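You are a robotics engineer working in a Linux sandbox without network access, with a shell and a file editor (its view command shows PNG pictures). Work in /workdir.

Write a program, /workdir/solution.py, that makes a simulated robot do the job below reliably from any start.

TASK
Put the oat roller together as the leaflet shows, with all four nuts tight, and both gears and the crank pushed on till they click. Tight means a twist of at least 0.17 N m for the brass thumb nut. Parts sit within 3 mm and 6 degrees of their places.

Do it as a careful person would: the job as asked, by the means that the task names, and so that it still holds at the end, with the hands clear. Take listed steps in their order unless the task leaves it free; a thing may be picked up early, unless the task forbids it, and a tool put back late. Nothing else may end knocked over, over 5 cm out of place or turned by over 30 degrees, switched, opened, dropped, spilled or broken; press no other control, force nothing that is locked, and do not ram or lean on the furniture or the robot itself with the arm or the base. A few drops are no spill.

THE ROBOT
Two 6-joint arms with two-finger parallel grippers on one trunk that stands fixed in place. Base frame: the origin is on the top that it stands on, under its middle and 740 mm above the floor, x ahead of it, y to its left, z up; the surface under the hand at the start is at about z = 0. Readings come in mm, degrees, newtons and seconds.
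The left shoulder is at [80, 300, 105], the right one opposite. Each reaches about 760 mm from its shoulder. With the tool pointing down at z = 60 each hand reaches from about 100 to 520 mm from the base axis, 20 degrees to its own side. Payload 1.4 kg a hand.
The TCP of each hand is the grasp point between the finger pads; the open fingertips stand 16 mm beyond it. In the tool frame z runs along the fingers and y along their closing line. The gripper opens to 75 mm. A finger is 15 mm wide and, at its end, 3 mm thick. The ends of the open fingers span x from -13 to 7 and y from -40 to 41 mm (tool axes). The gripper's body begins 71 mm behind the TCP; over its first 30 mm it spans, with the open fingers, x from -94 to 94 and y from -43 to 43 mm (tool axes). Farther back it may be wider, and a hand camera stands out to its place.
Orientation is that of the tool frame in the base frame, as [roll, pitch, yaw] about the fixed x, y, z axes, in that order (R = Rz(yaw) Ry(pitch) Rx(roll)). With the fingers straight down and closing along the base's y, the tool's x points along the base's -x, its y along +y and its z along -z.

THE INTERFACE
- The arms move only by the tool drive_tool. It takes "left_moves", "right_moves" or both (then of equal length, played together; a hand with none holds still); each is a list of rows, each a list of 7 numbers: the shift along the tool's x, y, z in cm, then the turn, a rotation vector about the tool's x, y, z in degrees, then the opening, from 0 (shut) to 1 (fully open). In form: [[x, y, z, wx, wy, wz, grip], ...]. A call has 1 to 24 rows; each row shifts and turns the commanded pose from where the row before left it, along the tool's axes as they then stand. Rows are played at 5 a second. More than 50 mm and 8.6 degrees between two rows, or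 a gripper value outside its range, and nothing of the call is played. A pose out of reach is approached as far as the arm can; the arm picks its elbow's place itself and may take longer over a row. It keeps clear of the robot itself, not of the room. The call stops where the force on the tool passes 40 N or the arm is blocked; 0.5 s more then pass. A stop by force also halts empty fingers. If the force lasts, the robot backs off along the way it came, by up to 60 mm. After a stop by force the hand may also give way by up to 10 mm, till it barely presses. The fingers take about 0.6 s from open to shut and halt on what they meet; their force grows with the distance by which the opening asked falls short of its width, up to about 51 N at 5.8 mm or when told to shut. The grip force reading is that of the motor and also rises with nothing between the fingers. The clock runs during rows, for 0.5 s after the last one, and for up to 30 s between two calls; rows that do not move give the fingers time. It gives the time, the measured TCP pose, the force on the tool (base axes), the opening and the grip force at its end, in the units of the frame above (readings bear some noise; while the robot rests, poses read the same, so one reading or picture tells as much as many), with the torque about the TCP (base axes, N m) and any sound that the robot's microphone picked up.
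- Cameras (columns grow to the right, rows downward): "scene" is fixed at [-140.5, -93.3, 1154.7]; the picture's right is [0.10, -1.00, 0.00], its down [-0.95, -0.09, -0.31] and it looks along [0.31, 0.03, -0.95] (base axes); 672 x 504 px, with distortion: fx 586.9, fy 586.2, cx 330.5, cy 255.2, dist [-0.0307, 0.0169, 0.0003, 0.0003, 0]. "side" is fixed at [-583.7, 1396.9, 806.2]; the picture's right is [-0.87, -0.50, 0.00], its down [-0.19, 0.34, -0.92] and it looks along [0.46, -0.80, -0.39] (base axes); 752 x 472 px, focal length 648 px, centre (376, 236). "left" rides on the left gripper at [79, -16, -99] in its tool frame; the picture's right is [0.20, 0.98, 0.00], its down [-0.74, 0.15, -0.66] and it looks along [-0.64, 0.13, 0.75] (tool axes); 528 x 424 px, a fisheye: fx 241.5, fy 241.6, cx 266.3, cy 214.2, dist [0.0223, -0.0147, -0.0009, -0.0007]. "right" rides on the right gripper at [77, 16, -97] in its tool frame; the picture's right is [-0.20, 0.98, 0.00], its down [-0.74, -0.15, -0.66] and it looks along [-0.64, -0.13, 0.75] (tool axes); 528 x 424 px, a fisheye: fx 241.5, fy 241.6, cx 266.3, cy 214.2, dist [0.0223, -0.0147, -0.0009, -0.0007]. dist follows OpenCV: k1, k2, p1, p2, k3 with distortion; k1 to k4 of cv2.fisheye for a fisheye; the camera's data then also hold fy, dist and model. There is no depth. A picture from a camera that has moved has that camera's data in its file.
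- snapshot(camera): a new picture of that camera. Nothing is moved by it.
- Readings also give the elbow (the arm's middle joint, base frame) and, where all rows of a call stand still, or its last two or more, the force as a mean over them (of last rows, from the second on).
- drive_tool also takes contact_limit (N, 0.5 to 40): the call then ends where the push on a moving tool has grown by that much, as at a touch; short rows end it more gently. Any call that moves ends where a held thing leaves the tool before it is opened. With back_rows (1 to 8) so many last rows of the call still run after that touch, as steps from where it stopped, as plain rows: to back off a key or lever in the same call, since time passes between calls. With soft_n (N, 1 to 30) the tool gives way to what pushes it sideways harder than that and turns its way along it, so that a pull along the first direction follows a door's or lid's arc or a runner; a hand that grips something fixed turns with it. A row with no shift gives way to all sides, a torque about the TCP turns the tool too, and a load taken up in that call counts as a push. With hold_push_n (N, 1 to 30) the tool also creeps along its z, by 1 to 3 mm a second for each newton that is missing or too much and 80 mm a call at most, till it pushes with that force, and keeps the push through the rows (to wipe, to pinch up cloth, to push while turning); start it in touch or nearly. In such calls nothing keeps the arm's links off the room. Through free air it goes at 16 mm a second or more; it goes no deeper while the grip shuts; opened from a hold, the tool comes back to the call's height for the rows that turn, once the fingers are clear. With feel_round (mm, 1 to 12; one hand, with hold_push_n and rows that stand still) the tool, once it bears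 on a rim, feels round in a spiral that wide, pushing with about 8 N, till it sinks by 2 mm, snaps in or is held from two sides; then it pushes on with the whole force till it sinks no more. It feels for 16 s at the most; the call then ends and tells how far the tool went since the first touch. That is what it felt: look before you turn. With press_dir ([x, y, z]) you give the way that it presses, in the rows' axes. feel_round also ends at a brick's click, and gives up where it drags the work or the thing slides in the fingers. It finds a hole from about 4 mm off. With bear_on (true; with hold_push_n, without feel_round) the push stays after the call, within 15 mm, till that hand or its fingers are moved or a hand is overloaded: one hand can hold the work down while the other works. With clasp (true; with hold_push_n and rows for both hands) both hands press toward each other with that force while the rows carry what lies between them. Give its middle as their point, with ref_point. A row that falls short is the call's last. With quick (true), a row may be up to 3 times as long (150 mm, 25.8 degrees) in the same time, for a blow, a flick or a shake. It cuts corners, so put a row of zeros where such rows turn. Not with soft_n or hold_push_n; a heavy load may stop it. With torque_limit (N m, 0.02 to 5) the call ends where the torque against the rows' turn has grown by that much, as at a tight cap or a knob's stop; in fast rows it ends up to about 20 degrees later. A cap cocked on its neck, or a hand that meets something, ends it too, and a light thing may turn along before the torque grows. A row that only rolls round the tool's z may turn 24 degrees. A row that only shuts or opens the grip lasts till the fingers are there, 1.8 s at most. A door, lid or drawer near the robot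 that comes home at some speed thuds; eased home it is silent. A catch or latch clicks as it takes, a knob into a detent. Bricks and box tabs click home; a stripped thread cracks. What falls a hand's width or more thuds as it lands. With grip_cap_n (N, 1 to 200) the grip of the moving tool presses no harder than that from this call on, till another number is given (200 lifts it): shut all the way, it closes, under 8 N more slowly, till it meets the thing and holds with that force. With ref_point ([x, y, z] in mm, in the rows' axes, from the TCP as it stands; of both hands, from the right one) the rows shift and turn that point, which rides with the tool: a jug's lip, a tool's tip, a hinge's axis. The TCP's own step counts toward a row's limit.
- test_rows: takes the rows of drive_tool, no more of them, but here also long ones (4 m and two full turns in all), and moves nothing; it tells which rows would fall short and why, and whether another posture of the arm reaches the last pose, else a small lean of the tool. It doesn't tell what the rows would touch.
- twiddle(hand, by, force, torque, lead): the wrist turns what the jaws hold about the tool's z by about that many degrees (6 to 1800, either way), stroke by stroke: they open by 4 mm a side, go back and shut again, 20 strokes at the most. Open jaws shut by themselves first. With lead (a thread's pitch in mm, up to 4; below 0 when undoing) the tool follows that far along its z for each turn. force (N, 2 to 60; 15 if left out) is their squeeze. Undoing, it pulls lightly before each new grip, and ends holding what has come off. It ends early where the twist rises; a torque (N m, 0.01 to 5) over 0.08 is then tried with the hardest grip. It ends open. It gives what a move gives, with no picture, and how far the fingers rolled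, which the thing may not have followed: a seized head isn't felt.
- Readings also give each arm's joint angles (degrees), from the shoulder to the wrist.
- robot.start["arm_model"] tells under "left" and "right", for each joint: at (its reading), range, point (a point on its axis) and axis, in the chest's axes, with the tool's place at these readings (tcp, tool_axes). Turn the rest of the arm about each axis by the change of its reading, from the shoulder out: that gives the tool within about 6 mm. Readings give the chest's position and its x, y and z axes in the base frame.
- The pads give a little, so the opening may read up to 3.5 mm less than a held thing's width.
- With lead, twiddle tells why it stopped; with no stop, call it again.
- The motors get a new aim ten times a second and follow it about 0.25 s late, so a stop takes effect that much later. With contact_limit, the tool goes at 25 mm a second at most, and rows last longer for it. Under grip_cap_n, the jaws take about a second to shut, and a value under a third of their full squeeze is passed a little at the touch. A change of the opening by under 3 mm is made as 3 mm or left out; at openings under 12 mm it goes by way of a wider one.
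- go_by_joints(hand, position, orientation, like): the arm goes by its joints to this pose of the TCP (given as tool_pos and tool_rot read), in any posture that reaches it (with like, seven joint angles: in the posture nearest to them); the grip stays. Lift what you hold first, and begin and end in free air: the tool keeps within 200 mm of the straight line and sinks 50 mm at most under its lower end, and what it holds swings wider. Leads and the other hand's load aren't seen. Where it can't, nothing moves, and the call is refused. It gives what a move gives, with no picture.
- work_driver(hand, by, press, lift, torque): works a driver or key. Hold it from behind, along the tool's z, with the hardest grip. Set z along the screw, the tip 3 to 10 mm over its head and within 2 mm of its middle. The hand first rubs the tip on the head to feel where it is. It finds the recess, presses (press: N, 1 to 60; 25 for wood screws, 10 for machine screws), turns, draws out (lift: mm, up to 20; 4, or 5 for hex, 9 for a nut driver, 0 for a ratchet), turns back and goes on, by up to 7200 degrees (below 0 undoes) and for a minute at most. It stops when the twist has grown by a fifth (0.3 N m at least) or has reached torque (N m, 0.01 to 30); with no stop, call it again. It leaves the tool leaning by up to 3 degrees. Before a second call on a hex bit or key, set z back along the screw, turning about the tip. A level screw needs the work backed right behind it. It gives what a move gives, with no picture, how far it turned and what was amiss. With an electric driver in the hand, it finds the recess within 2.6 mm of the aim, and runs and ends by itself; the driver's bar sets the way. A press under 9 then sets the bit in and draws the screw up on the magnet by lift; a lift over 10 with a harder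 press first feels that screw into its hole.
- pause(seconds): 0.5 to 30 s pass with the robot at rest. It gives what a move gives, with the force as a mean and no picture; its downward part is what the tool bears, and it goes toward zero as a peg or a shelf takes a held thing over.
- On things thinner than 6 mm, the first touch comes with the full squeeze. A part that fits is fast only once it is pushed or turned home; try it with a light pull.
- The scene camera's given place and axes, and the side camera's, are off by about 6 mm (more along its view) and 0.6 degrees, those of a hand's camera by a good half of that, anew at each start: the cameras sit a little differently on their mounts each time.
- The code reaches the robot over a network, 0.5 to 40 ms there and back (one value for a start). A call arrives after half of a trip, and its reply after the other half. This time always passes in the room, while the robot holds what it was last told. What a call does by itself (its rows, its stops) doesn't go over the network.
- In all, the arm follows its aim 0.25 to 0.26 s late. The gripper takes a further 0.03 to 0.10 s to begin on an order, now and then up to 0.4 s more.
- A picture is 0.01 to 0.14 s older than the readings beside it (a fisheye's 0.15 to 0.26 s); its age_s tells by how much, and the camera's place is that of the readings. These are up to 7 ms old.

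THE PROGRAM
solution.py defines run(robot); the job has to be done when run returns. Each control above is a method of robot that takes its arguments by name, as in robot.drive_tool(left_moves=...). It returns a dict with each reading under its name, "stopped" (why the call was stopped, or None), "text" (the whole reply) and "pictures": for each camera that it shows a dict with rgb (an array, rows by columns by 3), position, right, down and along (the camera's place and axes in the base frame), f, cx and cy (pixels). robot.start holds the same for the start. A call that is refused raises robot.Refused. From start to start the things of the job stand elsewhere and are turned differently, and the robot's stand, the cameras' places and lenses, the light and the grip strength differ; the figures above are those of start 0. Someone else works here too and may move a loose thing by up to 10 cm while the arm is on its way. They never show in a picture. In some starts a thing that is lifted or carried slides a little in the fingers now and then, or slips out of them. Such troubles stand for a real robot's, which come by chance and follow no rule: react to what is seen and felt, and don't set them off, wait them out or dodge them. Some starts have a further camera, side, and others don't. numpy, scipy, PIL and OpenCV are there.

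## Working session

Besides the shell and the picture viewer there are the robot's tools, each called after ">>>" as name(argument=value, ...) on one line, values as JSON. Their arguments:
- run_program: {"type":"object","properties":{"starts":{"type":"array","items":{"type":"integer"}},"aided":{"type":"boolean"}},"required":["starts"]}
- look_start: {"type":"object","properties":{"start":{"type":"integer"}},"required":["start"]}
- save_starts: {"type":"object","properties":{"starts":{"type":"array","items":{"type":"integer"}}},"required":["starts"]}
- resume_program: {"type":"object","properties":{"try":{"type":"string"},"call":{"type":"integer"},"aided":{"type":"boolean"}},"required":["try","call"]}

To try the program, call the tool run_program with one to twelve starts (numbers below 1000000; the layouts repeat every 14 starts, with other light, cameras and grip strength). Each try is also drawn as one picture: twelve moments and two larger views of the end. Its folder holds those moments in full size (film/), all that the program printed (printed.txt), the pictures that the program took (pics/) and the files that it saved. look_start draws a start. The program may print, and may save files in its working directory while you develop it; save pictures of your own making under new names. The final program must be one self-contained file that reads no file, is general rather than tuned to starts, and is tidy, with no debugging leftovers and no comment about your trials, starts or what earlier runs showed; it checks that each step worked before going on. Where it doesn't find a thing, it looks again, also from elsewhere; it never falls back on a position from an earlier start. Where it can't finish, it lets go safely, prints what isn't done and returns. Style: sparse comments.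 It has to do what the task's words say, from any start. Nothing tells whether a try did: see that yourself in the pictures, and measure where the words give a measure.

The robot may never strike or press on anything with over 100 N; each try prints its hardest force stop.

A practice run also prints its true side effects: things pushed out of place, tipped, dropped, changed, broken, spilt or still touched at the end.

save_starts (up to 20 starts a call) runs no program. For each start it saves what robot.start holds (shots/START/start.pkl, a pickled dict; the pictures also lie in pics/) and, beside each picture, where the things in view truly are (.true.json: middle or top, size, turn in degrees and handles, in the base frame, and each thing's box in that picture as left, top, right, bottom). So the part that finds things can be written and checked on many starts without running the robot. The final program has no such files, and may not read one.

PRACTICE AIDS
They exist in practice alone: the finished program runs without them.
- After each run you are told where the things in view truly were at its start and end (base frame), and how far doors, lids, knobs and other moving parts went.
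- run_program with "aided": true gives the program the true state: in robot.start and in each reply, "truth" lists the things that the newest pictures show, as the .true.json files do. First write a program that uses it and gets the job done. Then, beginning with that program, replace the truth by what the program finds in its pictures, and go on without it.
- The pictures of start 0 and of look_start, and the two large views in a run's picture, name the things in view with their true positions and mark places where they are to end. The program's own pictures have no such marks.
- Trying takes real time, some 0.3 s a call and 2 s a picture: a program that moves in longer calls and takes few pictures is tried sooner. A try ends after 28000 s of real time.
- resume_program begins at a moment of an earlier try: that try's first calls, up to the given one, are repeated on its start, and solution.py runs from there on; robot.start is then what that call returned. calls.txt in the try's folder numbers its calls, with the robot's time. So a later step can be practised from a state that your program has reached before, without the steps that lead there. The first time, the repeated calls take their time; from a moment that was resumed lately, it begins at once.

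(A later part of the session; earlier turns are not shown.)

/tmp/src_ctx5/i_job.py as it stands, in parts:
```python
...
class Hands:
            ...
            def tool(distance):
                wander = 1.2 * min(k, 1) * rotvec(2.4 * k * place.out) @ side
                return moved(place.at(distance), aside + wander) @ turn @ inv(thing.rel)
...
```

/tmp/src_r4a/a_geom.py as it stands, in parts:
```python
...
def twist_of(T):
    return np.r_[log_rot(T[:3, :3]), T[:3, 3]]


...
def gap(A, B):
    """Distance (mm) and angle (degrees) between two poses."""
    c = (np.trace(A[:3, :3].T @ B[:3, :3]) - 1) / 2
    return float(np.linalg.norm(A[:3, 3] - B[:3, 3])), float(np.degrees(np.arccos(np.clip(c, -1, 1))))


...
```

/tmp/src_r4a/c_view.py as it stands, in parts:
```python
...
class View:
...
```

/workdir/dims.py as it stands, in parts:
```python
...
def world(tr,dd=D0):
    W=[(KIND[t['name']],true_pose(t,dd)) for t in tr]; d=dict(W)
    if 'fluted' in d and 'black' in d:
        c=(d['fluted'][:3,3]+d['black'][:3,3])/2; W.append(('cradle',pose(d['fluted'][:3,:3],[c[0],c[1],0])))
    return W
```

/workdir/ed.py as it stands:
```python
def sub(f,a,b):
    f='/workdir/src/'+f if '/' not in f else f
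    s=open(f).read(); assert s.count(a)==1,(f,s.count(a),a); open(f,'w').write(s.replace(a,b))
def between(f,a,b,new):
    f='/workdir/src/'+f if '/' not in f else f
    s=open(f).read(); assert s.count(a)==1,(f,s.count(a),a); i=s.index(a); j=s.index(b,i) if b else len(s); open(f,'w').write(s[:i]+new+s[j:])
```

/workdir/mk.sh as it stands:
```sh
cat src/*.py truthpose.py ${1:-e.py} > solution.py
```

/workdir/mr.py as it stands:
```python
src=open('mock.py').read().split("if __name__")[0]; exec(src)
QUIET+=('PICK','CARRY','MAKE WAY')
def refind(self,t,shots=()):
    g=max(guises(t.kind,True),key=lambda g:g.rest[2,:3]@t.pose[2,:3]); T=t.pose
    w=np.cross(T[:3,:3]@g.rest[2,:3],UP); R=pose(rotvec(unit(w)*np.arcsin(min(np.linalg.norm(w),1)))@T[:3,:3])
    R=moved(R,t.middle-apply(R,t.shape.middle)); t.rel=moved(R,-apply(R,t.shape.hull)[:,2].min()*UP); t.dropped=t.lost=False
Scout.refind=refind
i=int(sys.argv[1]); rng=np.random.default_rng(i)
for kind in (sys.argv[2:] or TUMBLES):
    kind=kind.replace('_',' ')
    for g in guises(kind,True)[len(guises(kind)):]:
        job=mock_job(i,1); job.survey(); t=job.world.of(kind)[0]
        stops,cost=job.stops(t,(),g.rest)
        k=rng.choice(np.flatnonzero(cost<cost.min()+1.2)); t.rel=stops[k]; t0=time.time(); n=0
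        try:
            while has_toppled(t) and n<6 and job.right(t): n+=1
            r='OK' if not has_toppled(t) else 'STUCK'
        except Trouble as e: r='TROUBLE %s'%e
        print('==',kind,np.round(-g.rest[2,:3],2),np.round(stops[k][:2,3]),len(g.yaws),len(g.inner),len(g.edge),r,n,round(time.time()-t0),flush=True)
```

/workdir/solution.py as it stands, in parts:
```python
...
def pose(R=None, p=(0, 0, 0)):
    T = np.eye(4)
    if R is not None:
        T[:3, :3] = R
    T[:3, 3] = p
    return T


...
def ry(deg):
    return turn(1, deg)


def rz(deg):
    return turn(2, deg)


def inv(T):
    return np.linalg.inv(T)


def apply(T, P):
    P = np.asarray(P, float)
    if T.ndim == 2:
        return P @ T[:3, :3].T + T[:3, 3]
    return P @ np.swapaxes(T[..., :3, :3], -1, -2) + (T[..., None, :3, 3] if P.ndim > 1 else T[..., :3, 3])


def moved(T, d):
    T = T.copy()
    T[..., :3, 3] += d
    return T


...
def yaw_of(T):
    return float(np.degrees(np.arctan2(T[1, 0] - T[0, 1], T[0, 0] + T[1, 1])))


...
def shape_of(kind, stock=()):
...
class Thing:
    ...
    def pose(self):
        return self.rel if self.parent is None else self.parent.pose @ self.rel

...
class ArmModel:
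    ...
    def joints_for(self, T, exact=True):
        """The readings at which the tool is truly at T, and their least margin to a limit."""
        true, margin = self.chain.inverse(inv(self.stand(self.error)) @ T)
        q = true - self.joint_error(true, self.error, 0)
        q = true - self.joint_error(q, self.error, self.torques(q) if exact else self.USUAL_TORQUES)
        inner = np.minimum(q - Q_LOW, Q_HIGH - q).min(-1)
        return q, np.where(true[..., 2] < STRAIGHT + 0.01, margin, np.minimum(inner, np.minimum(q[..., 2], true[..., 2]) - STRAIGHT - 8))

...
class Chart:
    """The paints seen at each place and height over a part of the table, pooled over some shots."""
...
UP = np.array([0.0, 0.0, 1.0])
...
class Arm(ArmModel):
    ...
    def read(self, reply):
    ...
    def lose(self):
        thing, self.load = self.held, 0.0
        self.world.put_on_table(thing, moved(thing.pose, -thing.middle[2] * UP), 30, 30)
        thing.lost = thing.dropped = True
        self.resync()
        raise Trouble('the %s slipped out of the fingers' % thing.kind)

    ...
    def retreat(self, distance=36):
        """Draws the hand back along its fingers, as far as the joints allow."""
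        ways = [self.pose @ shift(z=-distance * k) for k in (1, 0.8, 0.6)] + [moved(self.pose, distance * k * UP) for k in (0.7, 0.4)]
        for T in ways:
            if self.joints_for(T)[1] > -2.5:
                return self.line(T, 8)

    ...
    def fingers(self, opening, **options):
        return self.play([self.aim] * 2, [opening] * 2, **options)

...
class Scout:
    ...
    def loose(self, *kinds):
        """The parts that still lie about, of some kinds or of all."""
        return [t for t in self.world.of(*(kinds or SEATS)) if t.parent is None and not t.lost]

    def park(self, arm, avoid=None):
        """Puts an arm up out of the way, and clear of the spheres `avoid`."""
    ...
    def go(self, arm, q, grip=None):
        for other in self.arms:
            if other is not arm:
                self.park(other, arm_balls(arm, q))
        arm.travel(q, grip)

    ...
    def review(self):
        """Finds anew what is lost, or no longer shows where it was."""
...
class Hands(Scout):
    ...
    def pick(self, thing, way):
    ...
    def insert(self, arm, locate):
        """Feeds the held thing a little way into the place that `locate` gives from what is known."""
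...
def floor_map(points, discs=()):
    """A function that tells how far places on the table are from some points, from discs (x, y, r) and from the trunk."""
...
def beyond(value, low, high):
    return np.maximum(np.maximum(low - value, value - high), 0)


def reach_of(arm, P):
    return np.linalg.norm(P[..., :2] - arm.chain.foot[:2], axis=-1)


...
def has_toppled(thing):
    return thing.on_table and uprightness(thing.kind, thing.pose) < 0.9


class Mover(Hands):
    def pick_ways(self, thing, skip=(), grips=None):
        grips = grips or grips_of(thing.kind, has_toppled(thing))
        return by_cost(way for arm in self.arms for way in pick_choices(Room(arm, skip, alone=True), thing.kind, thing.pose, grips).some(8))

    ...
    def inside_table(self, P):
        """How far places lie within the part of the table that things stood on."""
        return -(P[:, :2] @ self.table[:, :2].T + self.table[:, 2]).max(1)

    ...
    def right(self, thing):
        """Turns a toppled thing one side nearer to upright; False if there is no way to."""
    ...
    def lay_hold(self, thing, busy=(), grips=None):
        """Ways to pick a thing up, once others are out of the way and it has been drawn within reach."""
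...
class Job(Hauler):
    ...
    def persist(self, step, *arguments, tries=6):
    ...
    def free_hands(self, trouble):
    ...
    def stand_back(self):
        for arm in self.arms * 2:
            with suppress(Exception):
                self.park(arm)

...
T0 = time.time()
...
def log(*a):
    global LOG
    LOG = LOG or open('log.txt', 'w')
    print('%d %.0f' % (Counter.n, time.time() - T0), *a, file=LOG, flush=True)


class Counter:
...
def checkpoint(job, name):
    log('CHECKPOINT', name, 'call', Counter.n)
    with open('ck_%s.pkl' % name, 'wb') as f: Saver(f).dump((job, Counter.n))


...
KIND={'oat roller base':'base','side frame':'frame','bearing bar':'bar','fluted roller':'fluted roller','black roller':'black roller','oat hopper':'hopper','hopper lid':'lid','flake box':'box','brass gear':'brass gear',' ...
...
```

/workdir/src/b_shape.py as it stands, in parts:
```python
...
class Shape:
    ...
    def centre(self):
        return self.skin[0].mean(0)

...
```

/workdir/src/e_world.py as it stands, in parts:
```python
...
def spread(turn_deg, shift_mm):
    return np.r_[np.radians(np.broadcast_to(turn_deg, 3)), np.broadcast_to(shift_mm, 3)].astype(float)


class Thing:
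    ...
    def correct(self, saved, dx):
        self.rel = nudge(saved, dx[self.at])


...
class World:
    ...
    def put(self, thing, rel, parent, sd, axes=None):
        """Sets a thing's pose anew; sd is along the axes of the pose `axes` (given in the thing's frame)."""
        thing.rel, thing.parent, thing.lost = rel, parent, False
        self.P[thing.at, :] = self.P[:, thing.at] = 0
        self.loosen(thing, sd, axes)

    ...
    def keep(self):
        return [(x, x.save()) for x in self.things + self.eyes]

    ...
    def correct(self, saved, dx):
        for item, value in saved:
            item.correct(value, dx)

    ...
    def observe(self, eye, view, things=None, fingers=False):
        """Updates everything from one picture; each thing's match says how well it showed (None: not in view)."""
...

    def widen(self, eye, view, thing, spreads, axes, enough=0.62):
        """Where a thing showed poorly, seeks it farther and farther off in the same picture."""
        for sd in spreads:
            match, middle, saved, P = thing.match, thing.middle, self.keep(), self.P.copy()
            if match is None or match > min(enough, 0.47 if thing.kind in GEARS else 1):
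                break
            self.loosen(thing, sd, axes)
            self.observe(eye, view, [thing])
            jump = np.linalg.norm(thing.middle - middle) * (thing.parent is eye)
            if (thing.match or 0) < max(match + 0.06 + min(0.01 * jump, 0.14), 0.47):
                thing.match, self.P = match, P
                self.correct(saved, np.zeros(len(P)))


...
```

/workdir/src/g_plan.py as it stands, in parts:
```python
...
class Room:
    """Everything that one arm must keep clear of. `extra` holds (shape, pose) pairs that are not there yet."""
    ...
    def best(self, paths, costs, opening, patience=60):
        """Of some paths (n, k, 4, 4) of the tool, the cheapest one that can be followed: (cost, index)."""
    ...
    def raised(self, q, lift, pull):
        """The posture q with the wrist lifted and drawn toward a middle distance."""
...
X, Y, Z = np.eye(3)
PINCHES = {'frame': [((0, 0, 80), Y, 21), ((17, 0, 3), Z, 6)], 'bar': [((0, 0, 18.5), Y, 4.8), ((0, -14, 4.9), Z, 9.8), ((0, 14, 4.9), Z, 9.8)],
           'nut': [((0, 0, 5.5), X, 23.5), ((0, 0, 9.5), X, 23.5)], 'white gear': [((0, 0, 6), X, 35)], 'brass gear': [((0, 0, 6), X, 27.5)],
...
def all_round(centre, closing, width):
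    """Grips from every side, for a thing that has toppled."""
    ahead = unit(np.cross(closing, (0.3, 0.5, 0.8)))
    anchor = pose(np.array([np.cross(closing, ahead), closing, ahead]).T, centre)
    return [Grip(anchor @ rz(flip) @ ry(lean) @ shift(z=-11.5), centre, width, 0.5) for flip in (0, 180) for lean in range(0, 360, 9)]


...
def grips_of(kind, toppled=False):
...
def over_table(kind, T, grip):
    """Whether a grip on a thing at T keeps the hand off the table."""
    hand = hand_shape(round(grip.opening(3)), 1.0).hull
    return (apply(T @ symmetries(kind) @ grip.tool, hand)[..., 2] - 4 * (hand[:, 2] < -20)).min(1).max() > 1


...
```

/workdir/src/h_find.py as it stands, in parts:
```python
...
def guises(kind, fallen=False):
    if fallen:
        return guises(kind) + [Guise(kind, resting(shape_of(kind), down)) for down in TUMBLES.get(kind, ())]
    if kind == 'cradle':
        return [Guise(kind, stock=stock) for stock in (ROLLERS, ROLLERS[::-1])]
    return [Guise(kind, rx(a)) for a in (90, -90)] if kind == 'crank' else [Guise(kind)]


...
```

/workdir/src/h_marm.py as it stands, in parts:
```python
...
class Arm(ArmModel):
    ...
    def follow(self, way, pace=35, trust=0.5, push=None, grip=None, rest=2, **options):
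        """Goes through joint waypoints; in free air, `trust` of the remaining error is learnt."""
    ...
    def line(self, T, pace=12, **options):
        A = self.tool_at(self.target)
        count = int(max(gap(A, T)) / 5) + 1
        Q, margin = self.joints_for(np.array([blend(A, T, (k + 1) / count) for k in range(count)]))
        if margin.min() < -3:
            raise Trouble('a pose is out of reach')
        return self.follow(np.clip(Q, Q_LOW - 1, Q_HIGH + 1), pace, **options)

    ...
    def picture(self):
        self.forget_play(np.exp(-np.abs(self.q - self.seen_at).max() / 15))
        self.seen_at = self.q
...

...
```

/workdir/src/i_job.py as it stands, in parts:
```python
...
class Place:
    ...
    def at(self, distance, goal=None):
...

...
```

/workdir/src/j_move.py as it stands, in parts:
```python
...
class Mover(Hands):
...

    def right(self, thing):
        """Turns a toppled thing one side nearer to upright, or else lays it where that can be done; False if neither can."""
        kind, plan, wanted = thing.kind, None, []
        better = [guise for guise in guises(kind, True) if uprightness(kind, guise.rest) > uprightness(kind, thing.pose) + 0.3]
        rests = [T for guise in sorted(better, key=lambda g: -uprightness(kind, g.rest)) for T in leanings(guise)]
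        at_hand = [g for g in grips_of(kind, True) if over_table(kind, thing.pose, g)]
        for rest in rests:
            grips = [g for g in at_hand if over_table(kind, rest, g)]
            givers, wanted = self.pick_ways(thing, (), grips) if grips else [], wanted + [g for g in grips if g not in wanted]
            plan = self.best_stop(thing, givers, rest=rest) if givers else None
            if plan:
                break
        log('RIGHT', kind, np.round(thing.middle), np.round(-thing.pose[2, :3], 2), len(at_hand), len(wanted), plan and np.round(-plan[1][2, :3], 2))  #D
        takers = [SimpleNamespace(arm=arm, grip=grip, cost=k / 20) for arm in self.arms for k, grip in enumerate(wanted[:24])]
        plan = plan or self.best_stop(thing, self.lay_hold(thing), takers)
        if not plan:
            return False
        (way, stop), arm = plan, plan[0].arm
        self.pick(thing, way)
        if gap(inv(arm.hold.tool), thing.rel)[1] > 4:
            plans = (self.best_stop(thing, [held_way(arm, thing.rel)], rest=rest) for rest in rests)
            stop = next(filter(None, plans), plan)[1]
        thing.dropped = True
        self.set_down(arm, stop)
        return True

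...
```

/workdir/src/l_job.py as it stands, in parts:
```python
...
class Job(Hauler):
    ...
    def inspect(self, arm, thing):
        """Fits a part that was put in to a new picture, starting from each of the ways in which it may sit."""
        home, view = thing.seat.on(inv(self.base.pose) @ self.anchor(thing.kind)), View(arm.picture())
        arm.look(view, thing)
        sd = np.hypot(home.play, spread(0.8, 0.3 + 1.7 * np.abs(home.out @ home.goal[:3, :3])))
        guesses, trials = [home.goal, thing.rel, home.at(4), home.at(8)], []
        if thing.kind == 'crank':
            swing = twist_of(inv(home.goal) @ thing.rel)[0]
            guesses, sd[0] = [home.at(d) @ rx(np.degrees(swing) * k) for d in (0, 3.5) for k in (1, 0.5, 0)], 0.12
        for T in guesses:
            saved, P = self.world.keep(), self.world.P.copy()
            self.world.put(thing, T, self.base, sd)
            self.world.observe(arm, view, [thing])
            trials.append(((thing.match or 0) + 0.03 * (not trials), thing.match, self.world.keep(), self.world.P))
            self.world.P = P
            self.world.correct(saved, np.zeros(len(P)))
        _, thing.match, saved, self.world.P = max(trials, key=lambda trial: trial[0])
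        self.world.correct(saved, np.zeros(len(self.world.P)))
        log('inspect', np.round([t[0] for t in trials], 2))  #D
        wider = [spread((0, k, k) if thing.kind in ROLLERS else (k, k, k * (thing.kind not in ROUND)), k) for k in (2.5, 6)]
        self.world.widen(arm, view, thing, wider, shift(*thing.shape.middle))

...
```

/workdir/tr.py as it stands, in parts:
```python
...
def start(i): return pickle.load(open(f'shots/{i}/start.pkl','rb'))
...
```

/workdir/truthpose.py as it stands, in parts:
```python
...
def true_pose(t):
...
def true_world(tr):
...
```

```bash
cd /workdir; export OMP_NUM_THREADS=1 OPENBLAS_NUM_THREADS=1; cat > /tmp/p4.py <<'E'
import sys; sys.path.insert(0,'/workdir')
from ed import *
G='src/g_plan.py'
sub(G,"[((0, 0, 80), Y, 21), ((17, 0, 3), Z, 6)]","[((-2, 0, 80), Y, 21), ((2, 0, 80), Y, 21), ((17, 0, 3), Z, 6)]")
sub(G,"range(0, 360, 9)","range(0, 360, 8)")
E
python3 /tmp/p4.py
sed -i 's/key=lambda g:g.rest\[2,:3\]@t.pose\[2,:3\])/key=lambda g:-abs(g.rest[2,2]-t.pose[2,2]) if t.kind in ROUND else g.rest[2,:3]@t.pose[2,:3])/; s/w=np.cross(T\[:3,:3\]@g.rest\[2,:3\],UP)/d=g.rest[2,:3] if t.kind not in ROUND or abs(g.rest[2,2])>.5 else unit(T[2,:3]*[1,1,0]); w=np.cross(T[:3,:3]@d,UP)/' mr.py
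(python3 mr.py 0 frame nut > /tmp/mr0.txt 2>&1;python3 mr.py 7 frame nut >> /tmp/mr0.txt 2>&1 ) & python3 mr.py 4 frame nut > /tmp/mr4.txt 2>&1; python3 mr.py 9 frame nut >> /tmp/mr4.txt 2>&1; wait; cat /tmp/mr0.txt /tmp/mr4.txt | cut -c1-160
cat > e_drop.py <<'E'


def truth_of(job, thing):
    r = job.robot.snapshot(camera='scene')
    near = [t for t in r.get('truth') or [] if KIND.get(t['name']) == thing.kind]
    log('TRUTH', thing.kind, 'believed', np.round(thing.middle), np.round(-thing.pose[2, :3], 2), [(t['centre'], t['yaw'], t['tilt']) for t in near])
    return near


def drop(job, thing, rng):
    way = job.lay_hold(thing)[0]
    job.pick(thing, way)
    arm = way.arm
    stops, cost = job.stops(thing, (), thing.stood)
    P = apply(stops, thing.shape.middle)
    room = floor_map(Room(arm, alone=True).points)(P)
    spot = P[np.argmax(np.minimum(room, 110) + np.minimum(job.inside_table(P), 130) - beyond(reach_of(arm, P), 250, 420))]
    G = []
    for _ in range(400):
        a = rng.uniform(0, 360)
        T = rz(a) @ ry(rng.uniform(35, 80)) @ rz(rng.uniform(0, 360)) @ pose(thing.stood[:3, :3])
        T = moved(T, spot - apply(T, thing.shape.middle))
        G.append(moved(T, (rng.uniform(45, 85) - apply(T, thing.shape.hull)[:, 2].min()) * UP) @ inv(thing.rel))
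    G = np.array(G)
    c, i = Room(arm, alone=True).best(G[:, None], rng.random(len(G)), 75, 200)
    job.go(arm, arm.joints_for(G[i])[0])
    log('DROP', thing.kind, np.round(thing.middle), np.round(-thing.pose[2, :3], 2))
    arm.load = 0
    arm.fingers(75)
    job.robot.pause(seconds=2)
    with suppress(Trouble):
        arm.lose()
    arm.retreat()
    for a in job.arms: job.park(a)
    truth_of(job, thing)


def run(robot):
    robot = Counter(robot)
    job = Job(robot)
    shots, old = [], Scout.find
    def find(self, things, sh, area, least=0.66):
        ok = old(self, things, sh, area, least)
        if len(things) == 1: log('  rest', np.round(-things[0].pose[2, :3], 2))
        return ok
    Scout.find = find
    Chart.tried = lambda s, kind, colour, edges, match, T: match > 0.45 and job.table is not None and log('     cand', kind, np.round([0.4 * colour + edges + 0.6 * match, colour, edges, match], 2), np.round(apply(T, shape_of(kind).middle)), np.round(-T[2, :3], 1), round(yaw_of(T)))
    job.persist(job.survey)
    rng = np.random.default_rng(int(abs(robot.start['left_tool_pos'][0] * 1000 + robot.start['right_tool_pos'][1] * 77)))
    order = ['nut', 'frame', 'bar', 'nut', 'hopper', 'frame', 'nut', 'white gear', 'bar', 'crank', 'box', 'brass gear']
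    k0 = int(rng.integers(4)) * 3 * 0
    for kind in order[k0:] + order[:k0]:
        if time.time() - T0 > 1900: break
        try:
            job.review()
            things = [t for t in job.loose(kind) if not has_toppled(t) and job.pick_ways(t)]
            if not things: continue
            thing = things[0]
            checkpoint(job, 'drop%d' % Counter.n)
            drop(job, thing, rng)
            for k in range(5):
                job.review()
                truth_of(job, thing)
                if not has_toppled(thing) or not job.right(thing): break
            log('RESULT', kind, 'toppled' if has_toppled(thing) else 'upright', k)
        except Exception as trouble:
            job.free_hands(trouble)
            for t in job.world.things:
                if t.lost and 'not found' in str(trouble): job.world.things.remove(t)
    job.stand_back()
E
sh mk.sh e_drop.py; python3 -c "import ast;ast.parse(open('solution.py').read())"
```

```text
2 1.3 RIGHT frame [388. 384.  15.] [-1. -0. -0.] 8 0 None
12 2.3 RIGHT frame [268. 216.  15.] [-1. -0. -0.] 8 0 None
22 2.7 RIGHT frame [268. 216.  15.] [-1. -0. -0.] 8 0 None
32 3.0 RIGHT frame [268. 216.  15.] [-1. -0. -0.] 8 0 None
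42 3.3 RIGHT frame [268. 216.  15.] [-1. -0. -0.] 8 0 None
52 3.6 RIGHT frame [268. 216.  15.] [-1. -0. -0.] 8 0 None
== frame [-1. -0. -0.] [367. 349.] 46 60 70 STUCK 6 3
64 4.0 RIGHT frame [292. 216.   8.] [ 0.98 -0.    0.18] 2 1 [ 0.15 -0.   -0.99]
== frame [ 0.98 -0.    0.18] [299. 178.] 47 60 70 OK 1 1
77 5.2 RIGHT nut [364. 360.  12.] [ 1. -0. -0.] 90 11 [ 0.21 -0.   -0.98]
== nut [ 1. -0. -0.] [368. 354.] 24 60 28 OK 1 1
90 9.0 RIGHT nut [292.  24.   8.] [-0. -0.  1.] 21 4 [ 0.99 -0.    0.16]
100 10.0 RIGHT nut [340.  72.  12.] [ 0.5  -0.87  0.  ] 90 23 None
110 30.5 RIGHT nut [172. 144.  12.] [ 0.5  -0.87  0.  ] 90 11 [ 0.21 -0.   -0.98]
== nut [-0. -0.  1.] [292.  24.] 1 60 70 OK 3 25
2 0.8 RIGHT frame [ 460. -408.   15.] [-1. -0. -0.] 8 0 None
13 1.6 RIGHT frame [268.  48.  15.] [-1. -0. -0.] 8 0 None
26 2.3 RIGHT frame [292.  48.  15.] [-1. -0. -0.] 8 0 None
36 2.8 RIGHT frame [292.  48.  15.] [-1. -0. -0.] 8 0 None
46 3.2 RIGHT frame [292.  48.  15.] [-1. -0. -0.] 8 0 None
56 3.6 RIGHT frame [292.  48.  15.] [-1. -0. -0.] 8 0 None
== frame [-1. -0. -0.] [ 439. -443.] 46 60 70 STUCK 6 3
68 4.2 RIGHT frame [ 292. -216.    8.] [ 0.98 -0.    0.18] 2 1 [ 0.15 -0.   -0.99]
== frame [ 0.98 -0.    0.18] [ 262. -191.] 47 60 70 OK 1 1
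81 5.6 RIGHT nut [ 364. -480.   12.] [ 1. -0. -0.] 90 11 [ 0.21 -0.   -0.98]
== nut [ 1. -0. -0.] [ 371. -480.] 24 60 28 OK 1 1
94 8.8 RIGHT nut [ 508. -456.    8.] [-0. -0.  1.] 21 4 [ 0.99 -0.    0.16]
105 9.6 RIGHT nut [340.  48.  12.] [-0.71 -0.71  0.  ] 90 23 None
117 30.8 RIGHT nut [268.  24.  12.] [-0.71 -0.71  0.  ] 90 11 [ 0.21 -0.   -0.98]
== nut [-0. -0.  1.] [ 508. -456.] 1 60 70 OK 3 25
2 1.3 RIGHT frame [412. 120.  15.] [-1. -0. -0.] 8 0 None
12 2.8 RIGHT frame [172. 144.  15.] [-1. -0. -0.] 8 0 None
22 3.4 RIGHT frame [172. 144.  15.] [-1. -0. -0.] 8 0 None
32 3.7 RIGHT frame [172. 144.  15.] [-1. -0. -0.] 8 0 None
42 4.0 RIGHT frame [172. 144.  15.] [-1. -0. -0.] 8 0 None
52 4.3 RIGHT frame [172. 144.  15.] [-1. -0. -0.] 8 0 None
== frame [-1. -0. -0.] [433. 155.] 46 60 70 STUCK 6 4
64 4.7 RIGHT frame [484.  96.   8.] [ 0.98 -0.    0.18] 2 2 None
== frame [ 0.98 -0.    0.18] [447. 109.] 47 60 70 TROUBLE the frame cannot be reached 0 0
66 5.1 RIGHT nut [484. 168.  12.] [ 1. -0. -0.] 90 23 None
76 30.0 RIGHT nut [196. 120.  12.] [ 1. -0. -0.] 90 11 [ 0.21 -0.   -0.98]
== nut [ 1. -0. -0.] [480. 174.] 24 60 28 OK 2 26
89 32.6 RIGHT nut [ 364. -600.    8.] [-0. -0.  1.] 21 4 [ 0.99 -0.    0.16]
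100 33.8 RIGHT nut [364.  96.  12.] [ 0.5  -0.87  0.  ] 90 11 [ 0.21 -0.   -0.98]
== nut [-0. -0.  1.] [ 364. -600.] 1 60 70 OK 2 5
2 1.2 RIGHT frame [220. 192.  15.] [-1. -0. -0.] 8 0 None
12 1.6 RIGHT frame [244. 144.  15.] [-1. -0. -0.] 8 0 None
22 2.0 RIGHT frame [244. 144.  15.] [-1. -0. -0.] 8 0 None
32 2.2 RIGHT frame [244. 144.  15.] [-1. -0. -0.] 8 0 None
42 2.4 RIGHT frame [244. 144.  15.] [-1. -0. -0.] 8 0 None
52 2.6 RIGHT frame [244. 144.  15.] [-1. -0. -0.] 8 0 None
== frame [-1. -0. -0.] [241. 227.] 46 60 70 STUCK 6 2
64 3.0 RIGHT frame [ 292. -384.    8.] [ 0.98 -0.    0.18] 2 2 None
== frame [ 0.98 -0.    0.18] [ 329. -397.] 47 60 70 TROUBLE the frame cannot be reached 0 0
66 3.4 RIGHT nut [ 532. -288.   12.] [ 1. -0. -0.] 90 23 None
76 18.0 RIGHT nut [268.  96.  12.] [ 1. -0. -0.] 90 11 [ 0.21 -0.   -0.98]
== nut [ 1. -0. -0.] [ 528. -295.] 24 60 28 OK 2 15
89 21.2 RIGHT nut [220. 216.   8.] [-0. -0.  1.] 21 4 [ 0.99 -0.    0.16]
101 21.8 RIGHT nut [292. 144.  12.] [-0.87  0.5   0.  ] 90 22 [ 0.37 -0.   -0.93]
== nut [-0. -0.  1.] [220. 216.] 1 60 70 OK 2 4
```

```bash
cd /workdir; export OMP_NUM_THREADS=1 OPENBLAS_NUM_THREADS=1; grep -n "Q_LOW" src/a_geom.py; cat > /tmp/p5.py <<'E'
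import sys; sys.path.insert(0,'/workdir')
from ed import *
G='src/g_plan.py'
sub(G,"[((-2, 0, 80), Y, 21), ((2, 0, 80), Y, 21), ((17, 0, 3), Z, 6)]","[((x, 0, z), Y, 21) for x in (-2, 2) for z in (80, 81.5, 83)]")
sub(G,"Y, 21) for x in (-2, 2) for z in (80, 81.5, 83)], 'bar'","Y, 21) for x in (-2, 2) for z in (80, 81.5, 83)],\n           'bar'")
sub(G,"width, 0.5) for flip","width, 0.5 + max(centre[2] - 80, 0) / 2) for flip")
W='src/e_world.py'
sub(W,"""    def widen(self""",'''    def try_starts(self, eye, view, thing, guesses, sd, axes=None):
        """Fits a thing to a picture from each of some poses on its parent, and keeps the best; the first is favoured."""
        trials = []
        for rel in guesses:
            saved, P = self.keep(), self.P.copy()
            self.put(thing, rel, thing.parent, sd, axes)
            self.observe(eye, view, [thing])
            trials.append(((thing.match or 0) + 0.03 * (not trials), thing.match, self.keep(), self.P))
            self.P = P
            self.correct(saved, np.zeros(len(P)))
        _, thing.match, saved, self.P = max(trials, key=lambda trial: trial[0])
        self.correct(saved, np.zeros(len(self.P)))
        log('starts', np.round([t[0] for t in trials], 2))  #D

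    def widen(self''')
L='src/l_job.py'
sub(L,"guesses, trials = [home.goal, thing.rel, home.at(4), home.at(8)], []","guesses = [home.goal, thing.rel, home.at(4), home.at(8)]")
between(L,"        for T in guesses:\n            saved, P","        wider = [spread","        self.world.try_starts(arm, view, thing, guesses, sd)\n")
V='src/j_move.py'
sub(V,"""        self.pick(thing, way)
        if gap(inv""","""        self.pick(thing, way)
        if kind == 'frame':
            self.let_swing(arm)
        if gap(inv""")
sub(V,"""    def right(self, thing):""",'''    def let_swing(self, arm):
        """Lifts a heavy thing that is held by its edge until it hangs free, and sees how far it has swung."""
        thing, held = arm.held, inv(arm.hold.tool)
        axes = pose(arm.hold.tool[:3, :3], arm.hold.centre - (0, 0, 3))
        arm.line(moved(arm.pose, 68 * UP), 5)
        guesses = held @ axes @ ry(np.arange(-130, 131, 10.0)) @ inv(axes)
        lowest = apply(arm.pose @ guesses, thing.shape.centre)[:, 2].argmin()
        guesses = guesses[max(min(lowest - 1, 13), 0):max(lowest + 1, 13) + 1]
        self.world.try_starts(arm, View(arm.picture()), thing, guesses, spread((1.5, 5, 1.5), (2.5, 0.3, 2.5)), axes)
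        arm.hold.match = thing.match or 0
        log('swung', np.round(twist_of(inv(arm.hold.tool) @ inv(thing.rel)) * [57.3, 57.3, 57.3, 1, 1, 1], 1), np.round(-thing.pose[2, :3], 2))  #D

    def right(self, thing):''')
E
python3 /tmp/p5.py
cat > /tmp/t.py <<'E'
exec(open('dev.py').read())
for g in guises('frame',True)[1:]:
    print(np.round(-g.rest[2,:3],2))
    for gr in grips_of('frame',True):
        if gr.width==21 and over_table('frame',g.rest,gr):
            T=g.rest@gr.tool; print('  ',gr.centre,'z',np.round(T[:3,2],2),'x',np.round(T[:3,0],2))
E
python3 /tmp/t.py;  (python3 mr.py 0 frame > /tmp/mr0.txt 2>&1;python3 mr.py 7 frame >> /tmp/mr0.txt 2>&1 ) & python3 mr.py 4 frame > /tmp/mr4.txt 2>&1; python3 mr.py 9 frame >> /tmp/mr4.txt 2>&1; wait; cat /tmp/mr0.txt /tmp/mr4.txt | cut -c1-160
```

```text
182:Q_LOW = np.array([-148.0, -88, 2, -88, 2, -118])
233:        margin = np.minimum(q - Q_LOW, Q_HIGH - q).min(-1)
[-1. -0. -0.]
   [-2.  0. 80.] z [-0.01  0.   -1.  ] x [ 1.   -0.01 -0.01]
   [-2.   0.  81.5] z [-0.01  0.   -1.  ] x [ 1.   -0.01 -0.01]
   [-2.  0. 83.] z [-0.01  0.   -1.  ] x [ 1.   -0.01 -0.01]
   [ 2.  0. 80.] z [-0.01  0.   -1.  ] x [ 1.   -0.01 -0.01]
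   [ 2.   0.  81.5] z [ 0.64 -0.01 -0.77] x [-0.77  0.01 -0.64]
   [ 2.   0.  81.5] z [-0.15  0.   -0.99] x [ 0.99 -0.01 -0.15]
   [ 2.   0.  81.5] z [-0.01  0.   -1.  ] x [ 1.   -0.01 -0.01]
   [ 2.   0.  81.5] z [ 0.13 -0.   -0.99] x [ 0.99 -0.01  0.13]
   [ 2.   0.  81.5] z [ 0.27 -0.   -0.96] x [ 0.96 -0.01  0.27]
   [ 2.   0.  81.5] z [ 0.4  -0.   -0.92] x [ 0.92 -0.01  0.4 ]
   [ 2.   0.  81.5] z [ 0.52 -0.01 -0.85] x [ 0.85 -0.01  0.52]
   [ 2.   0.  81.5] z [ 0.64 -0.01 -0.77] x [ 0.77 -0.01  0.64]
   [ 2.  0. 83.] z [ 0.64 -0.01 -0.77] x [-0.77  0.01 -0.64]
   [ 2.  0. 83.] z [ 0.52 -0.01 -0.85] x [-0.85  0.01 -0.52]
   [ 2.  0. 83.] z [-0.42  0.   -0.91] x [ 0.91 -0.01 -0.42]
   [ 2.  0. 83.] z [-0.28  0.   -0.96] x [ 0.96 -0.01 -0.28]
   [ 2.  0. 83.] z [-0.15  0.   -0.99] x [ 0.99 -0.01 -0.15]
   [ 2.  0. 83.] z [-0.01  0.   -1.  ] x [ 1.   -0.01 -0.01]
   [ 2.  0. 83.] z [ 0.13 -0.   -0.99] x [ 0.99 -0.01  0.13]
   [ 2.  0. 83.] z [ 0.27 -0.   -0.96] x [ 0.96 -0.01  0.27]
   [ 2.  0. 83.] z [ 0.4  -0.   -0.92] x [ 0.92 -0.01  0.4 ]
   [ 2.  0. 83.] z [ 0.52 -0.01 -0.85] x [ 0.85 -0.01  0.52]
   [ 2.  0. 83.] z [ 0.64 -0.01 -0.77] x [ 0.77 -0.01  0.64]
[ 0.98 -0.    0.18]
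   [-2.  0. 80.] z [-0.12 -0.   -0.99] x [-0.99 -0.01  0.12]
   [-2.  0. 80.] z [-0.26 -0.   -0.97] x [-0.97 -0.01  0.26]
   [-2.   0.  81.5] z [-0.52 -0.   -0.86] x [-0.86 -0.01  0.52]
   [-2.   0.  81.5] z [-0.63 -0.01 -0.78] x [-0.78 -0.01  0.63]
   [-2.   0.  81.5] z [ 0.02  0.   -1.  ] x [-1.   -0.01 -0.02]
   [-2.   0.  81.5] z [-0.12 -0.   -0.99] x [-0.99 -0.01  0.12]
   [-2.   0.  81.5] z [-0.26 -0.   -0.97] x [-0.97 -0.01  0.26]
   [-2.   0.  81.5] z [-0.39 -0.   -0.92] x [-0.92 -0.01  0.39]
   [-2.  0. 83.] z [-0.52 -0.   -0.86] x [-0.86 -0.01  0.52]
   [-2.  0. 83.] z [-0.63 -0.01 -0.78] x [-0.78 -0.01  0.63]
   [-2.  0. 83.] z [ 0.16  0.   -0.99] x [-0.99 -0.01 -0.16]
   [-2.  0. 83.] z [ 0.02  0.   -1.  ] x [-1.   -0.01 -0.02]
   [-2.  0. 83.] z [-0.12 -0.   -0.99] x [-0.99 -0.01  0.12]
   [-2.  0. 83.] z [-0.26 -0.   -0.97] x [-0.97 -0.01  0.26]
   [-2.  0. 83.] z [-0.39 -0.   -0.92] x [-0.92 -0.01  0.39]
   [-2.  0. 83.] z [-0.63 -0.01 -0.78] x [ 0.78  0.01 -0.63]
   [ 2.  0. 83.] z [ 0.02  0.   -1.  ] x [-1.   -0.01 -0.02]
2 1.9 RIGHT frame [388. 384.  15.] [-1. -0. -0.] 23 13 [ 0.    0.29 -0.96]
== frame [-1. -0. -0.] [367. 349.] 46 60 70 TROUBLE a pose is out of reach 0 1
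9 2.2 RIGHT frame [292. 216.   8.] [ 0.98 -0.    0.18] 17 7 [-0. -0. -1.]
Traceback (most recent call last):
  File "/workdir/mr.py", line 16, in <module>
    while has_toppled(t) and n<6 and job.right(t): n+=1
                                     ~~~~~~~~~^^^
  File "/workdir/src/j_move.py", line 180, in right
    self.let_swing(arm)
    ~~~~~~~~~~~~~~^^^^^
  File "/workdir/src/j_move.py", line 156, in let_swing
    self.world.try_starts(arm, View(arm.picture()), thing, guesses, spread((1.5, 5, 1.5), (2.5, 0.3, 2.5)), axes)
    ~~~~~~~~~~~~~~~~~~~~~^^^^^^^^^^^^^^^^^^^^^^^^^^^^^^^^^^^^^^^^^^^^^^^^^^^^^^^^^^^^^^^^^^^^^^^^^^^^^^^^^^^^^^^^
  File "/workdir/src/e_world.py", line 328, in try_starts
    self.observe(eye, view, [thing])
    ~~~~~~~~~~~~^^^^^^^^^^^^^^^^^^^^
  File "/workdir/src/e_world.py", line 293, in observe
    tracks = self.tracks(view, eye, things)
  File "/workdir/src/e_world.py", line 231, in tracks
    track = Track(view, t.shape, I @ t.pose, self.blockers(eye, t), t)
  File "/workdir/src/e_world.py", line 59, in __init__
    shown = np.flatnonzero(view.inside(Pc, view.lens.project(Pc)))
                           ^^^^^^^^^^^
AttributeError: 'NoneType' object has no attribute 'inside'
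2 1.2 RIGHT frame [ 460. -408.   15.] [-1. -0. -0.] 23 13 [ 0.    0.29 -0.96]
== frame [-1. -0. -0.] [ 439. -443.] 46 60 70 TROUBLE a pose is out of reach 0 1
9 1.7 RIGHT frame [ 292. -216.    8.] [ 0.98 -0.    0.18] 17 7 [-0. -0. -1.]
Traceback (most recent call last):
  File "/workdir/mr.py", line 16, in <module>
    while has_toppled(t) and n<6 and job.right(t): n+=1
                                     ~~~~~~~~~^^^
  File "/workdir/src/j_move.py", line 180, in right
    self.let_swing(arm)
    ~~~~~~~~~~~~~~^^^^^
  File "/workdir/src/j_move.py", line 156, in let_swing
    self.world.try_starts(arm, View(arm.picture()), thing, guesses, spread((1.5, 5, 1.5), (2.5, 0.3, 2.5)), axes)
    ~~~~~~~~~~~~~~~~~~~~~^^^^^^^^^^^^^^^^^^^^^^^^^^^^^^^^^^^^^^^^^^^^^^^^^^^^^^^^^^^^^^^^^^^^^^^^^^^^^^^^^^^^^^^^
  File "/workdir/src/e_world.py", line 328, in try_starts
    self.observe(eye, view, [thing])
    ~~~~~~~~~~~~^^^^^^^^^^^^^^^^^^^^
  File "/workdir/src/e_world.py", line 293, in observe
    tracks = self.tracks(view, eye, things)
  File "/workdir/src/e_world.py", line 231, in tracks
    track = Track(view, t.shape, I @ t.pose, self.blockers(eye, t), t)
  File "/workdir/src/e_world.py", line 59, in __init__
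    shown = np.flatnonzero(view.inside(Pc, view.lens.project(Pc)))
                           ^^^^^^^^^^^
AttributeError: 'NoneType' object has no attribute 'inside'
2 2.1 RIGHT frame [412. 120.  15.] [-1. -0. -0.] 23 11 [-0. -0. -1.]
Traceback (most recent call last):
  File "/workdir/mr.py", line 16, in <module>
    while has_toppled(t) and n<6 and job.right(t): n+=1
                                     ~~~~~~~~~^^^
  File "/workdir/src/j_move.py", line 180, in right
    self.let_swing(arm)
    ~~~~~~~~~~~~~~^^^^^
  File "/workdir/src/j_move.py", line 156, in let_swing
    self.world.try_starts(arm, View(arm.picture()), thing, guesses, spread((1.5, 5, 1.5), (2.5, 0.3, 2.5)), axes)
    ~~~~~~~~~~~~~~~~~~~~~^^^^^^^^^^^^^^^^^^^^^^^^^^^^^^^^^^^^^^^^^^^^^^^^^^^^^^^^^^^^^^^^^^^^^^^^^^^^^^^^^^^^^^^^
  File "/workdir/src/e_world.py", line 328, in try_starts
    self.observe(eye, view, [thing])
    ~~~~~~~~~~~~^^^^^^^^^^^^^^^^^^^^
  File "/workdir/src/e_world.py", line 293, in observe
    tracks = self.tracks(view, eye, things)
  File "/workdir/src/e_world.py", line 231, in tracks
    track = Track(view, t.shape, I @ t.pose, self.blockers(eye, t), t)
  File "/workdir/src/e_world.py", line 59, in __init__
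    shown = np.flatnonzero(view.inside(Pc, view.lens.project(Pc)))
                           ^^^^^^^^^^^
AttributeError: 'NoneType' object has no attribute 'inside'
2 1.7 RIGHT frame [220. 192.  15.] [-1. -0. -0.] 23 11 [-0. -0. -1.]
Traceback (most recent call last):
  File "/workdir/mr.py", line 16, in <module>
    while has_toppled(t) and n<6 and job.right(t): n+=1
                                     ~~~~~~~~~^^^
  File "/workdir/src/j_move.py", line 180, in right
    self.let_swing(arm)
    ~~~~~~~~~~~~~~^^^^^
  File "/workdir/src/j_move.py", line 156, in let_swing
    self.world.try_starts(arm, View(arm.picture()), thing, guesses, spread((1.5, 5, 1.5), (2.5, 0.3, 2.5)), axes)
    ~~~~~~~~~~~~~~~~~~~~~^^^^^^^^^^^^^^^^^^^^^^^^^^^^^^^^^^^^^^^^^^^^^^^^^^^^^^^^^^^^^^^^^^^^^^^^^^^^^^^^^^^^^^^^
  File "/workdir/src/e_world.py", line 328, in try_starts
    self.observe(eye, view, [thing])
    ~~~~~~~~~~~~^^^^^^^^^^^^^^^^^^^^
  File "/workdir/src/e_world.py", line 293, in observe
    tracks = self.tracks(view, eye, things)
  File "/workdir/src/e_world.py", line 231, in tracks
    track = Track(view, t.shape, I @ t.pose, self.blockers(eye, t), t)
  File "/workdir/src/e_world.py", line 59, in __init__
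    shown = np.flatnonzero(view.inside(Pc, view.lens.project(Pc)))
                           ^^^^^^^^^^^
AttributeError: 'NoneType' object has no attribute 'inside'
```

```bash
cd /workdir; export OMP_NUM_THREADS=1 OPENBLAS_NUM_THREADS=1; python3 - <<'E'
import sys; sys.path.insert(0,'/workdir')
from ed import *
sub('src/j_move.py',"        arm.line(moved(arm.pose, 68 * UP), 5)\n","        arm.follow([Room(arm).raised(arm.target, 70, 0)], 5)\n")
sub('mr.py',"Scout.refind=refind","""Scout.refind=refind
def ts(self,eye,view,thing,guesses,*a): thing.rel=min(guesses,key=lambda r:apply(eye.pose@r,thing.shape.centre)[2])
World.try_starts=ts""")
E
(python3 mr.py 0 frame > /tmp/mr0.txt 2>&1;python3 mr.py 7 frame >> /tmp/mr0.txt 2>&1 ) & python3 mr.py 4 frame > /tmp/mr4.txt 2>&1; python3 mr.py 9 frame >> /tmp/mr4.txt 2>&1; wait; cat /tmp/mr0.txt /tmp/mr4.txt | cut -c1-160; sh mk.sh e_drop.py
```

```text
2 1.9 RIGHT frame [388. 384.  15.] [-1. -0. -0.] 23 13 [ 0.    0.29 -0.96]
Traceback (most recent call last):
  File "/workdir/mr.py", line 16, in <module>
    while has_toppled(t) and n<6 and job.right(t): n+=1
                                     ~~~~~~~~~^^^
  File "/workdir/src/j_move.py", line 180, in right
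    self.let_swing(arm)
    ~~~~~~~~~~~~~~^^^^^
  File "/workdir/src/j_move.py", line 156, in let_swing
    self.world.try_starts(arm, View(arm.picture()), thing, guesses, spread((1.5, 5, 1.5), (2.5, 0.3, 2.5)), axes)
    ~~~~~~~~~~~~~~~~~~~~~^^^^^^^^^^^^^^^^^^^^^^^^^^^^^^^^^^^^^^^^^^^^^^^^^^^^^^^^^^^^^^^^^^^^^^^^^^^^^^^^^^^^^^^^
  File "/workdir/src/e_world.py", line 328, in try_starts
    self.observe(eye, view, [thing])
    ~~~~~~~~~~~~^^^^^^^^^^^^^^^^^^^^
  File "/workdir/src/e_world.py", line 293, in observe
    tracks = self.tracks(view, eye, things)
  File "/workdir/src/e_world.py", line 231, in tracks
    track = Track(view, t.shape, I @ t.pose, self.blockers(eye, t), t)
  File "/workdir/src/e_world.py", line 59, in __init__
    shown = np.flatnonzero(view.inside(Pc, view.lens.project(Pc)))
                           ^^^^^^^^^^^
AttributeError: 'NoneType' object has no attribute 'inside'
2 1.7 RIGHT frame [ 460. -408.   15.] [-1. -0. -0.] 23 13 [ 0.    0.29 -0.96]
Traceback (most recent call last):
  File "/workdir/mr.py", line 16, in <module>
    while has_toppled(t) and n<6 and job.right(t): n+=1
                                     ~~~~~~~~~^^^
  File "/workdir/src/j_move.py", line 180, in right
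    self.let_swing(arm)
    ~~~~~~~~~~~~~~^^^^^
  File "/workdir/src/j_move.py", line 156, in let_swing
    self.world.try_starts(arm, View(arm.picture()), thing, guesses, spread((1.5, 5, 1.5), (2.5, 0.3, 2.5)), axes)
    ~~~~~~~~~~~~~~~~~~~~~^^^^^^^^^^^^^^^^^^^^^^^^^^^^^^^^^^^^^^^^^^^^^^^^^^^^^^^^^^^^^^^^^^^^^^^^^^^^^^^^^^^^^^^^
  File "/workdir/src/e_world.py", line 328, in try_starts
    self.observe(eye, view, [thing])
    ~~~~~~~~~~~~^^^^^^^^^^^^^^^^^^^^
  File "/workdir/src/e_world.py", line 293, in observe
    tracks = self.tracks(view, eye, things)
  File "/workdir/src/e_world.py", line 231, in tracks
    track = Track(view, t.shape, I @ t.pose, self.blockers(eye, t), t)
  File "/workdir/src/e_world.py", line 59, in __init__
    shown = np.flatnonzero(view.inside(Pc, view.lens.project(Pc)))
                           ^^^^^^^^^^^
AttributeError: 'NoneType' object has no attribute 'inside'
2 2.9 RIGHT frame [412. 120.  15.] [-1. -0. -0.] 23 11 [-0. -0. -1.]
Traceback (most recent call last):
  File "/workdir/mr.py", line 16, in <module>
    while has_toppled(t) and n<6 and job.right(t): n+=1
                                     ~~~~~~~~~^^^
  File "/workdir/src/j_move.py", line 180, in right
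    self.let_swing(arm)
    ~~~~~~~~~~~~~~^^^^^
  File "/workdir/src/j_move.py", line 156, in let_swing
    self.world.try_starts(arm, View(arm.picture()), thing, guesses, spread((1.5, 5, 1.5), (2.5, 0.3, 2.5)), axes)
    ~~~~~~~~~~~~~~~~~~~~~^^^^^^^^^^^^^^^^^^^^^^^^^^^^^^^^^^^^^^^^^^^^^^^^^^^^^^^^^^^^^^^^^^^^^^^^^^^^^^^^^^^^^^^^
  File "/workdir/src/e_world.py", line 328, in try_starts
    self.observe(eye, view, [thing])
    ~~~~~~~~~~~~^^^^^^^^^^^^^^^^^^^^
  File "/workdir/src/e_world.py", line 293, in observe
    tracks = self.tracks(view, eye, things)
  File "/workdir/src/e_world.py", line 231, in tracks
    track = Track(view, t.shape, I @ t.pose, self.blockers(eye, t), t)
  File "/workdir/src/e_world.py", line 59, in __init__
    shown = np.flatnonzero(view.inside(Pc, view.lens.project(Pc)))
                           ^^^^^^^^^^^
AttributeError: 'NoneType' object has no attribute 'inside'
2 1.2 RIGHT frame [220. 192.  15.] [-1. -0. -0.] 23 11 [-0. -0. -1.]
Traceback (most recent call last):
  File "/workdir/mr.py", line 16, in <module>
    while has_toppled(t) and n<6 and job.right(t): n+=1
                                     ~~~~~~~~~^^^
  File "/workdir/src/j_move.py", line 180, in right
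    self.let_swing(arm)
    ~~~~~~~~~~~~~~^^^^^
  File "/workdir/src/j_move.py", line 156, in let_swing
    self.world.try_starts(arm, View(arm.picture()), thing, guesses, spread((1.5, 5, 1.5), (2.5, 0.3, 2.5)), axes)
    ~~~~~~~~~~~~~~~~~~~~~^^^^^^^^^^^^^^^^^^^^^^^^^^^^^^^^^^^^^^^^^^^^^^^^^^^^^^^^^^^^^^^^^^^^^^^^^^^^^^^^^^^^^^^^
  File "/workdir/src/e_world.py", line 328, in try_starts
    self.observe(eye, view, [thing])
    ~~~~~~~~~~~~^^^^^^^^^^^^^^^^^^^^
  File "/workdir/src/e_world.py", line 293, in observe
    tracks = self.tracks(view, eye, things)
  File "/workdir/src/e_world.py", line 231, in tracks
    track = Track(view, t.shape, I @ t.pose, self.blockers(eye, t), t)
  File "/workdir/src/e_world.py", line 59, in __init__
    shown = np.flatnonzero(view.inside(Pc, view.lens.project(Pc)))
                           ^^^^^^^^^^^
AttributeError: 'NoneType' object has no attribute 'inside'Traceback (most recent call last):
  File "<stdin>", line 4, in <module>
  File "/workdir/ed.py", line 3, in sub
    s=open(f).read(); assert s.count(a)==1,(f,s.count(a),a); open(f,'w').write(s.replace(a,b))
      ~~~~^^^
FileNotFoundError: [Errno 2] No such file or directory: '/workdir/src/mr.py'
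```

```bash
cd /workdir; export OMP_NUM_THREADS=1 OPENBLAS_NUM_THREADS=1; cat ed.py; sed -i 's/^Scout.refind=refind$/Scout.refind=refind\ndef ts(self,eye,view,thing,guesses,*a): thing.rel=min(guesses,key=lambda r:apply(eye.pose@r,thing.shape.centre)[2])\nWorld.try_starts=ts/' mr.py
(python3 mr.py 0 frame > /tmp/mr0.txt 2>&1;python3 mr.py 7 frame >> /tmp/mr0.txt 2>&1 ) & python3 mr.py 4 frame > /tmp/mr4.txt 2>&1; python3 mr.py 9 frame >> /tmp/mr4.txt 2>&1; wait; cat /tmp/mr0.txt /tmp/mr4.txt | cut -c1-160 | head -40; sh mk.sh e_drop.py
```

```text
def sub(f,a,b):
    f='/workdir/src/'+f if '/' not in f else f
    s=open(f).read(); assert s.count(a)==1,(f,s.count(a),a); open(f,'w').write(s.replace(a,b))
def between(f,a,b,new):
    f='/workdir/src/'+f if '/' not in f else f
    s=open(f).read(); assert s.count(a)==1,(f,s.count(a),a); i=s.index(a); j=s.index(b,i) if b else len(s); open(f,'w').write(s[:i]+new+s[j:])
2 1.6 RIGHT frame [388. 384.  15.] [-1. -0. -0.] 23 13 [ 0.    0.29 -0.96]
8 1.8 swung [ 0.  80.   0.  -9.2  0.  12.8] [-0.05 -0.09 -1.  ]
== frame [-1. -0. -0.] [367. 349.] 46 60 70 OK 1 2
16 2.4 RIGHT frame [292. 216.   8.] [ 0.98 -0.    0.18] 17 7 [-0. -0. -1.]
22 2.5 swung [ 0.  90.   0.  -9.7  0.  15.4] [ 0.18 -0.   -0.98]
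== frame [ 0.98 -0.    0.18] [299. 178.] 47 60 70 OK 1 0
2 1.8 RIGHT frame [ 460. -408.   15.] [-1. -0. -0.] 23 13 [ 0.    0.29 -0.96]
8 2.1 swung [ 0.  90.  -0.  -8.9 -0.  14.9] [ 0.06 -0.12 -0.99]
== frame [-1. -0. -0.] [ 439. -443.] 46 60 70 OK 1 2
16 3.1 RIGHT frame [ 292. -216.    8.] [ 0.98 -0.    0.18] 17 7 [-0. -0. -1.]
22 3.2 swung [ 0.  90.   0.  -9.2  0.  15.1] [ 0.15 -0.02 -0.99]
== frame [ 0.98 -0.    0.18] [ 262. -191.] 47 60 70 OK 1 1
2 1.9 RIGHT frame [412. 120.  15.] [-1. -0. -0.] 23 11 [-0. -0. -1.]
8 2.3 swung [  0.  -90.    0.   11.1   0.   15.7] [-0.  0. -1.]
== frame [-1. -0. -0.] [433. 155.] 46 60 70 OK 1 2
15 3.0 RIGHT frame [484.  96.   8.] [ 0.98 -0.    0.18] 17 13 None
== frame [ 0.98 -0.    0.18] [447. 109.] 47 60 70 TROUBLE the frame cannot be reached 0 0
2 1.7 RIGHT frame [220. 192.  15.] [-1. -0. -0.] 23 11 [-0. -0. -1.]
9 1.9 swung [-0.  90.   0.  -9.4 -0.  15.2] [-0. -0. -1.]
== frame [-1. -0. -0.] [241. 227.] 46 60 70 OK 1 1
16 2.5 RIGHT frame [ 292. -384.    8.] [ 0.98 -0.    0.18] 17 13 None
== frame [ 0.98 -0.    0.18] [ 329. -397.] 47 60 70 TROUBLE the frame cannot be reached 0 0
```

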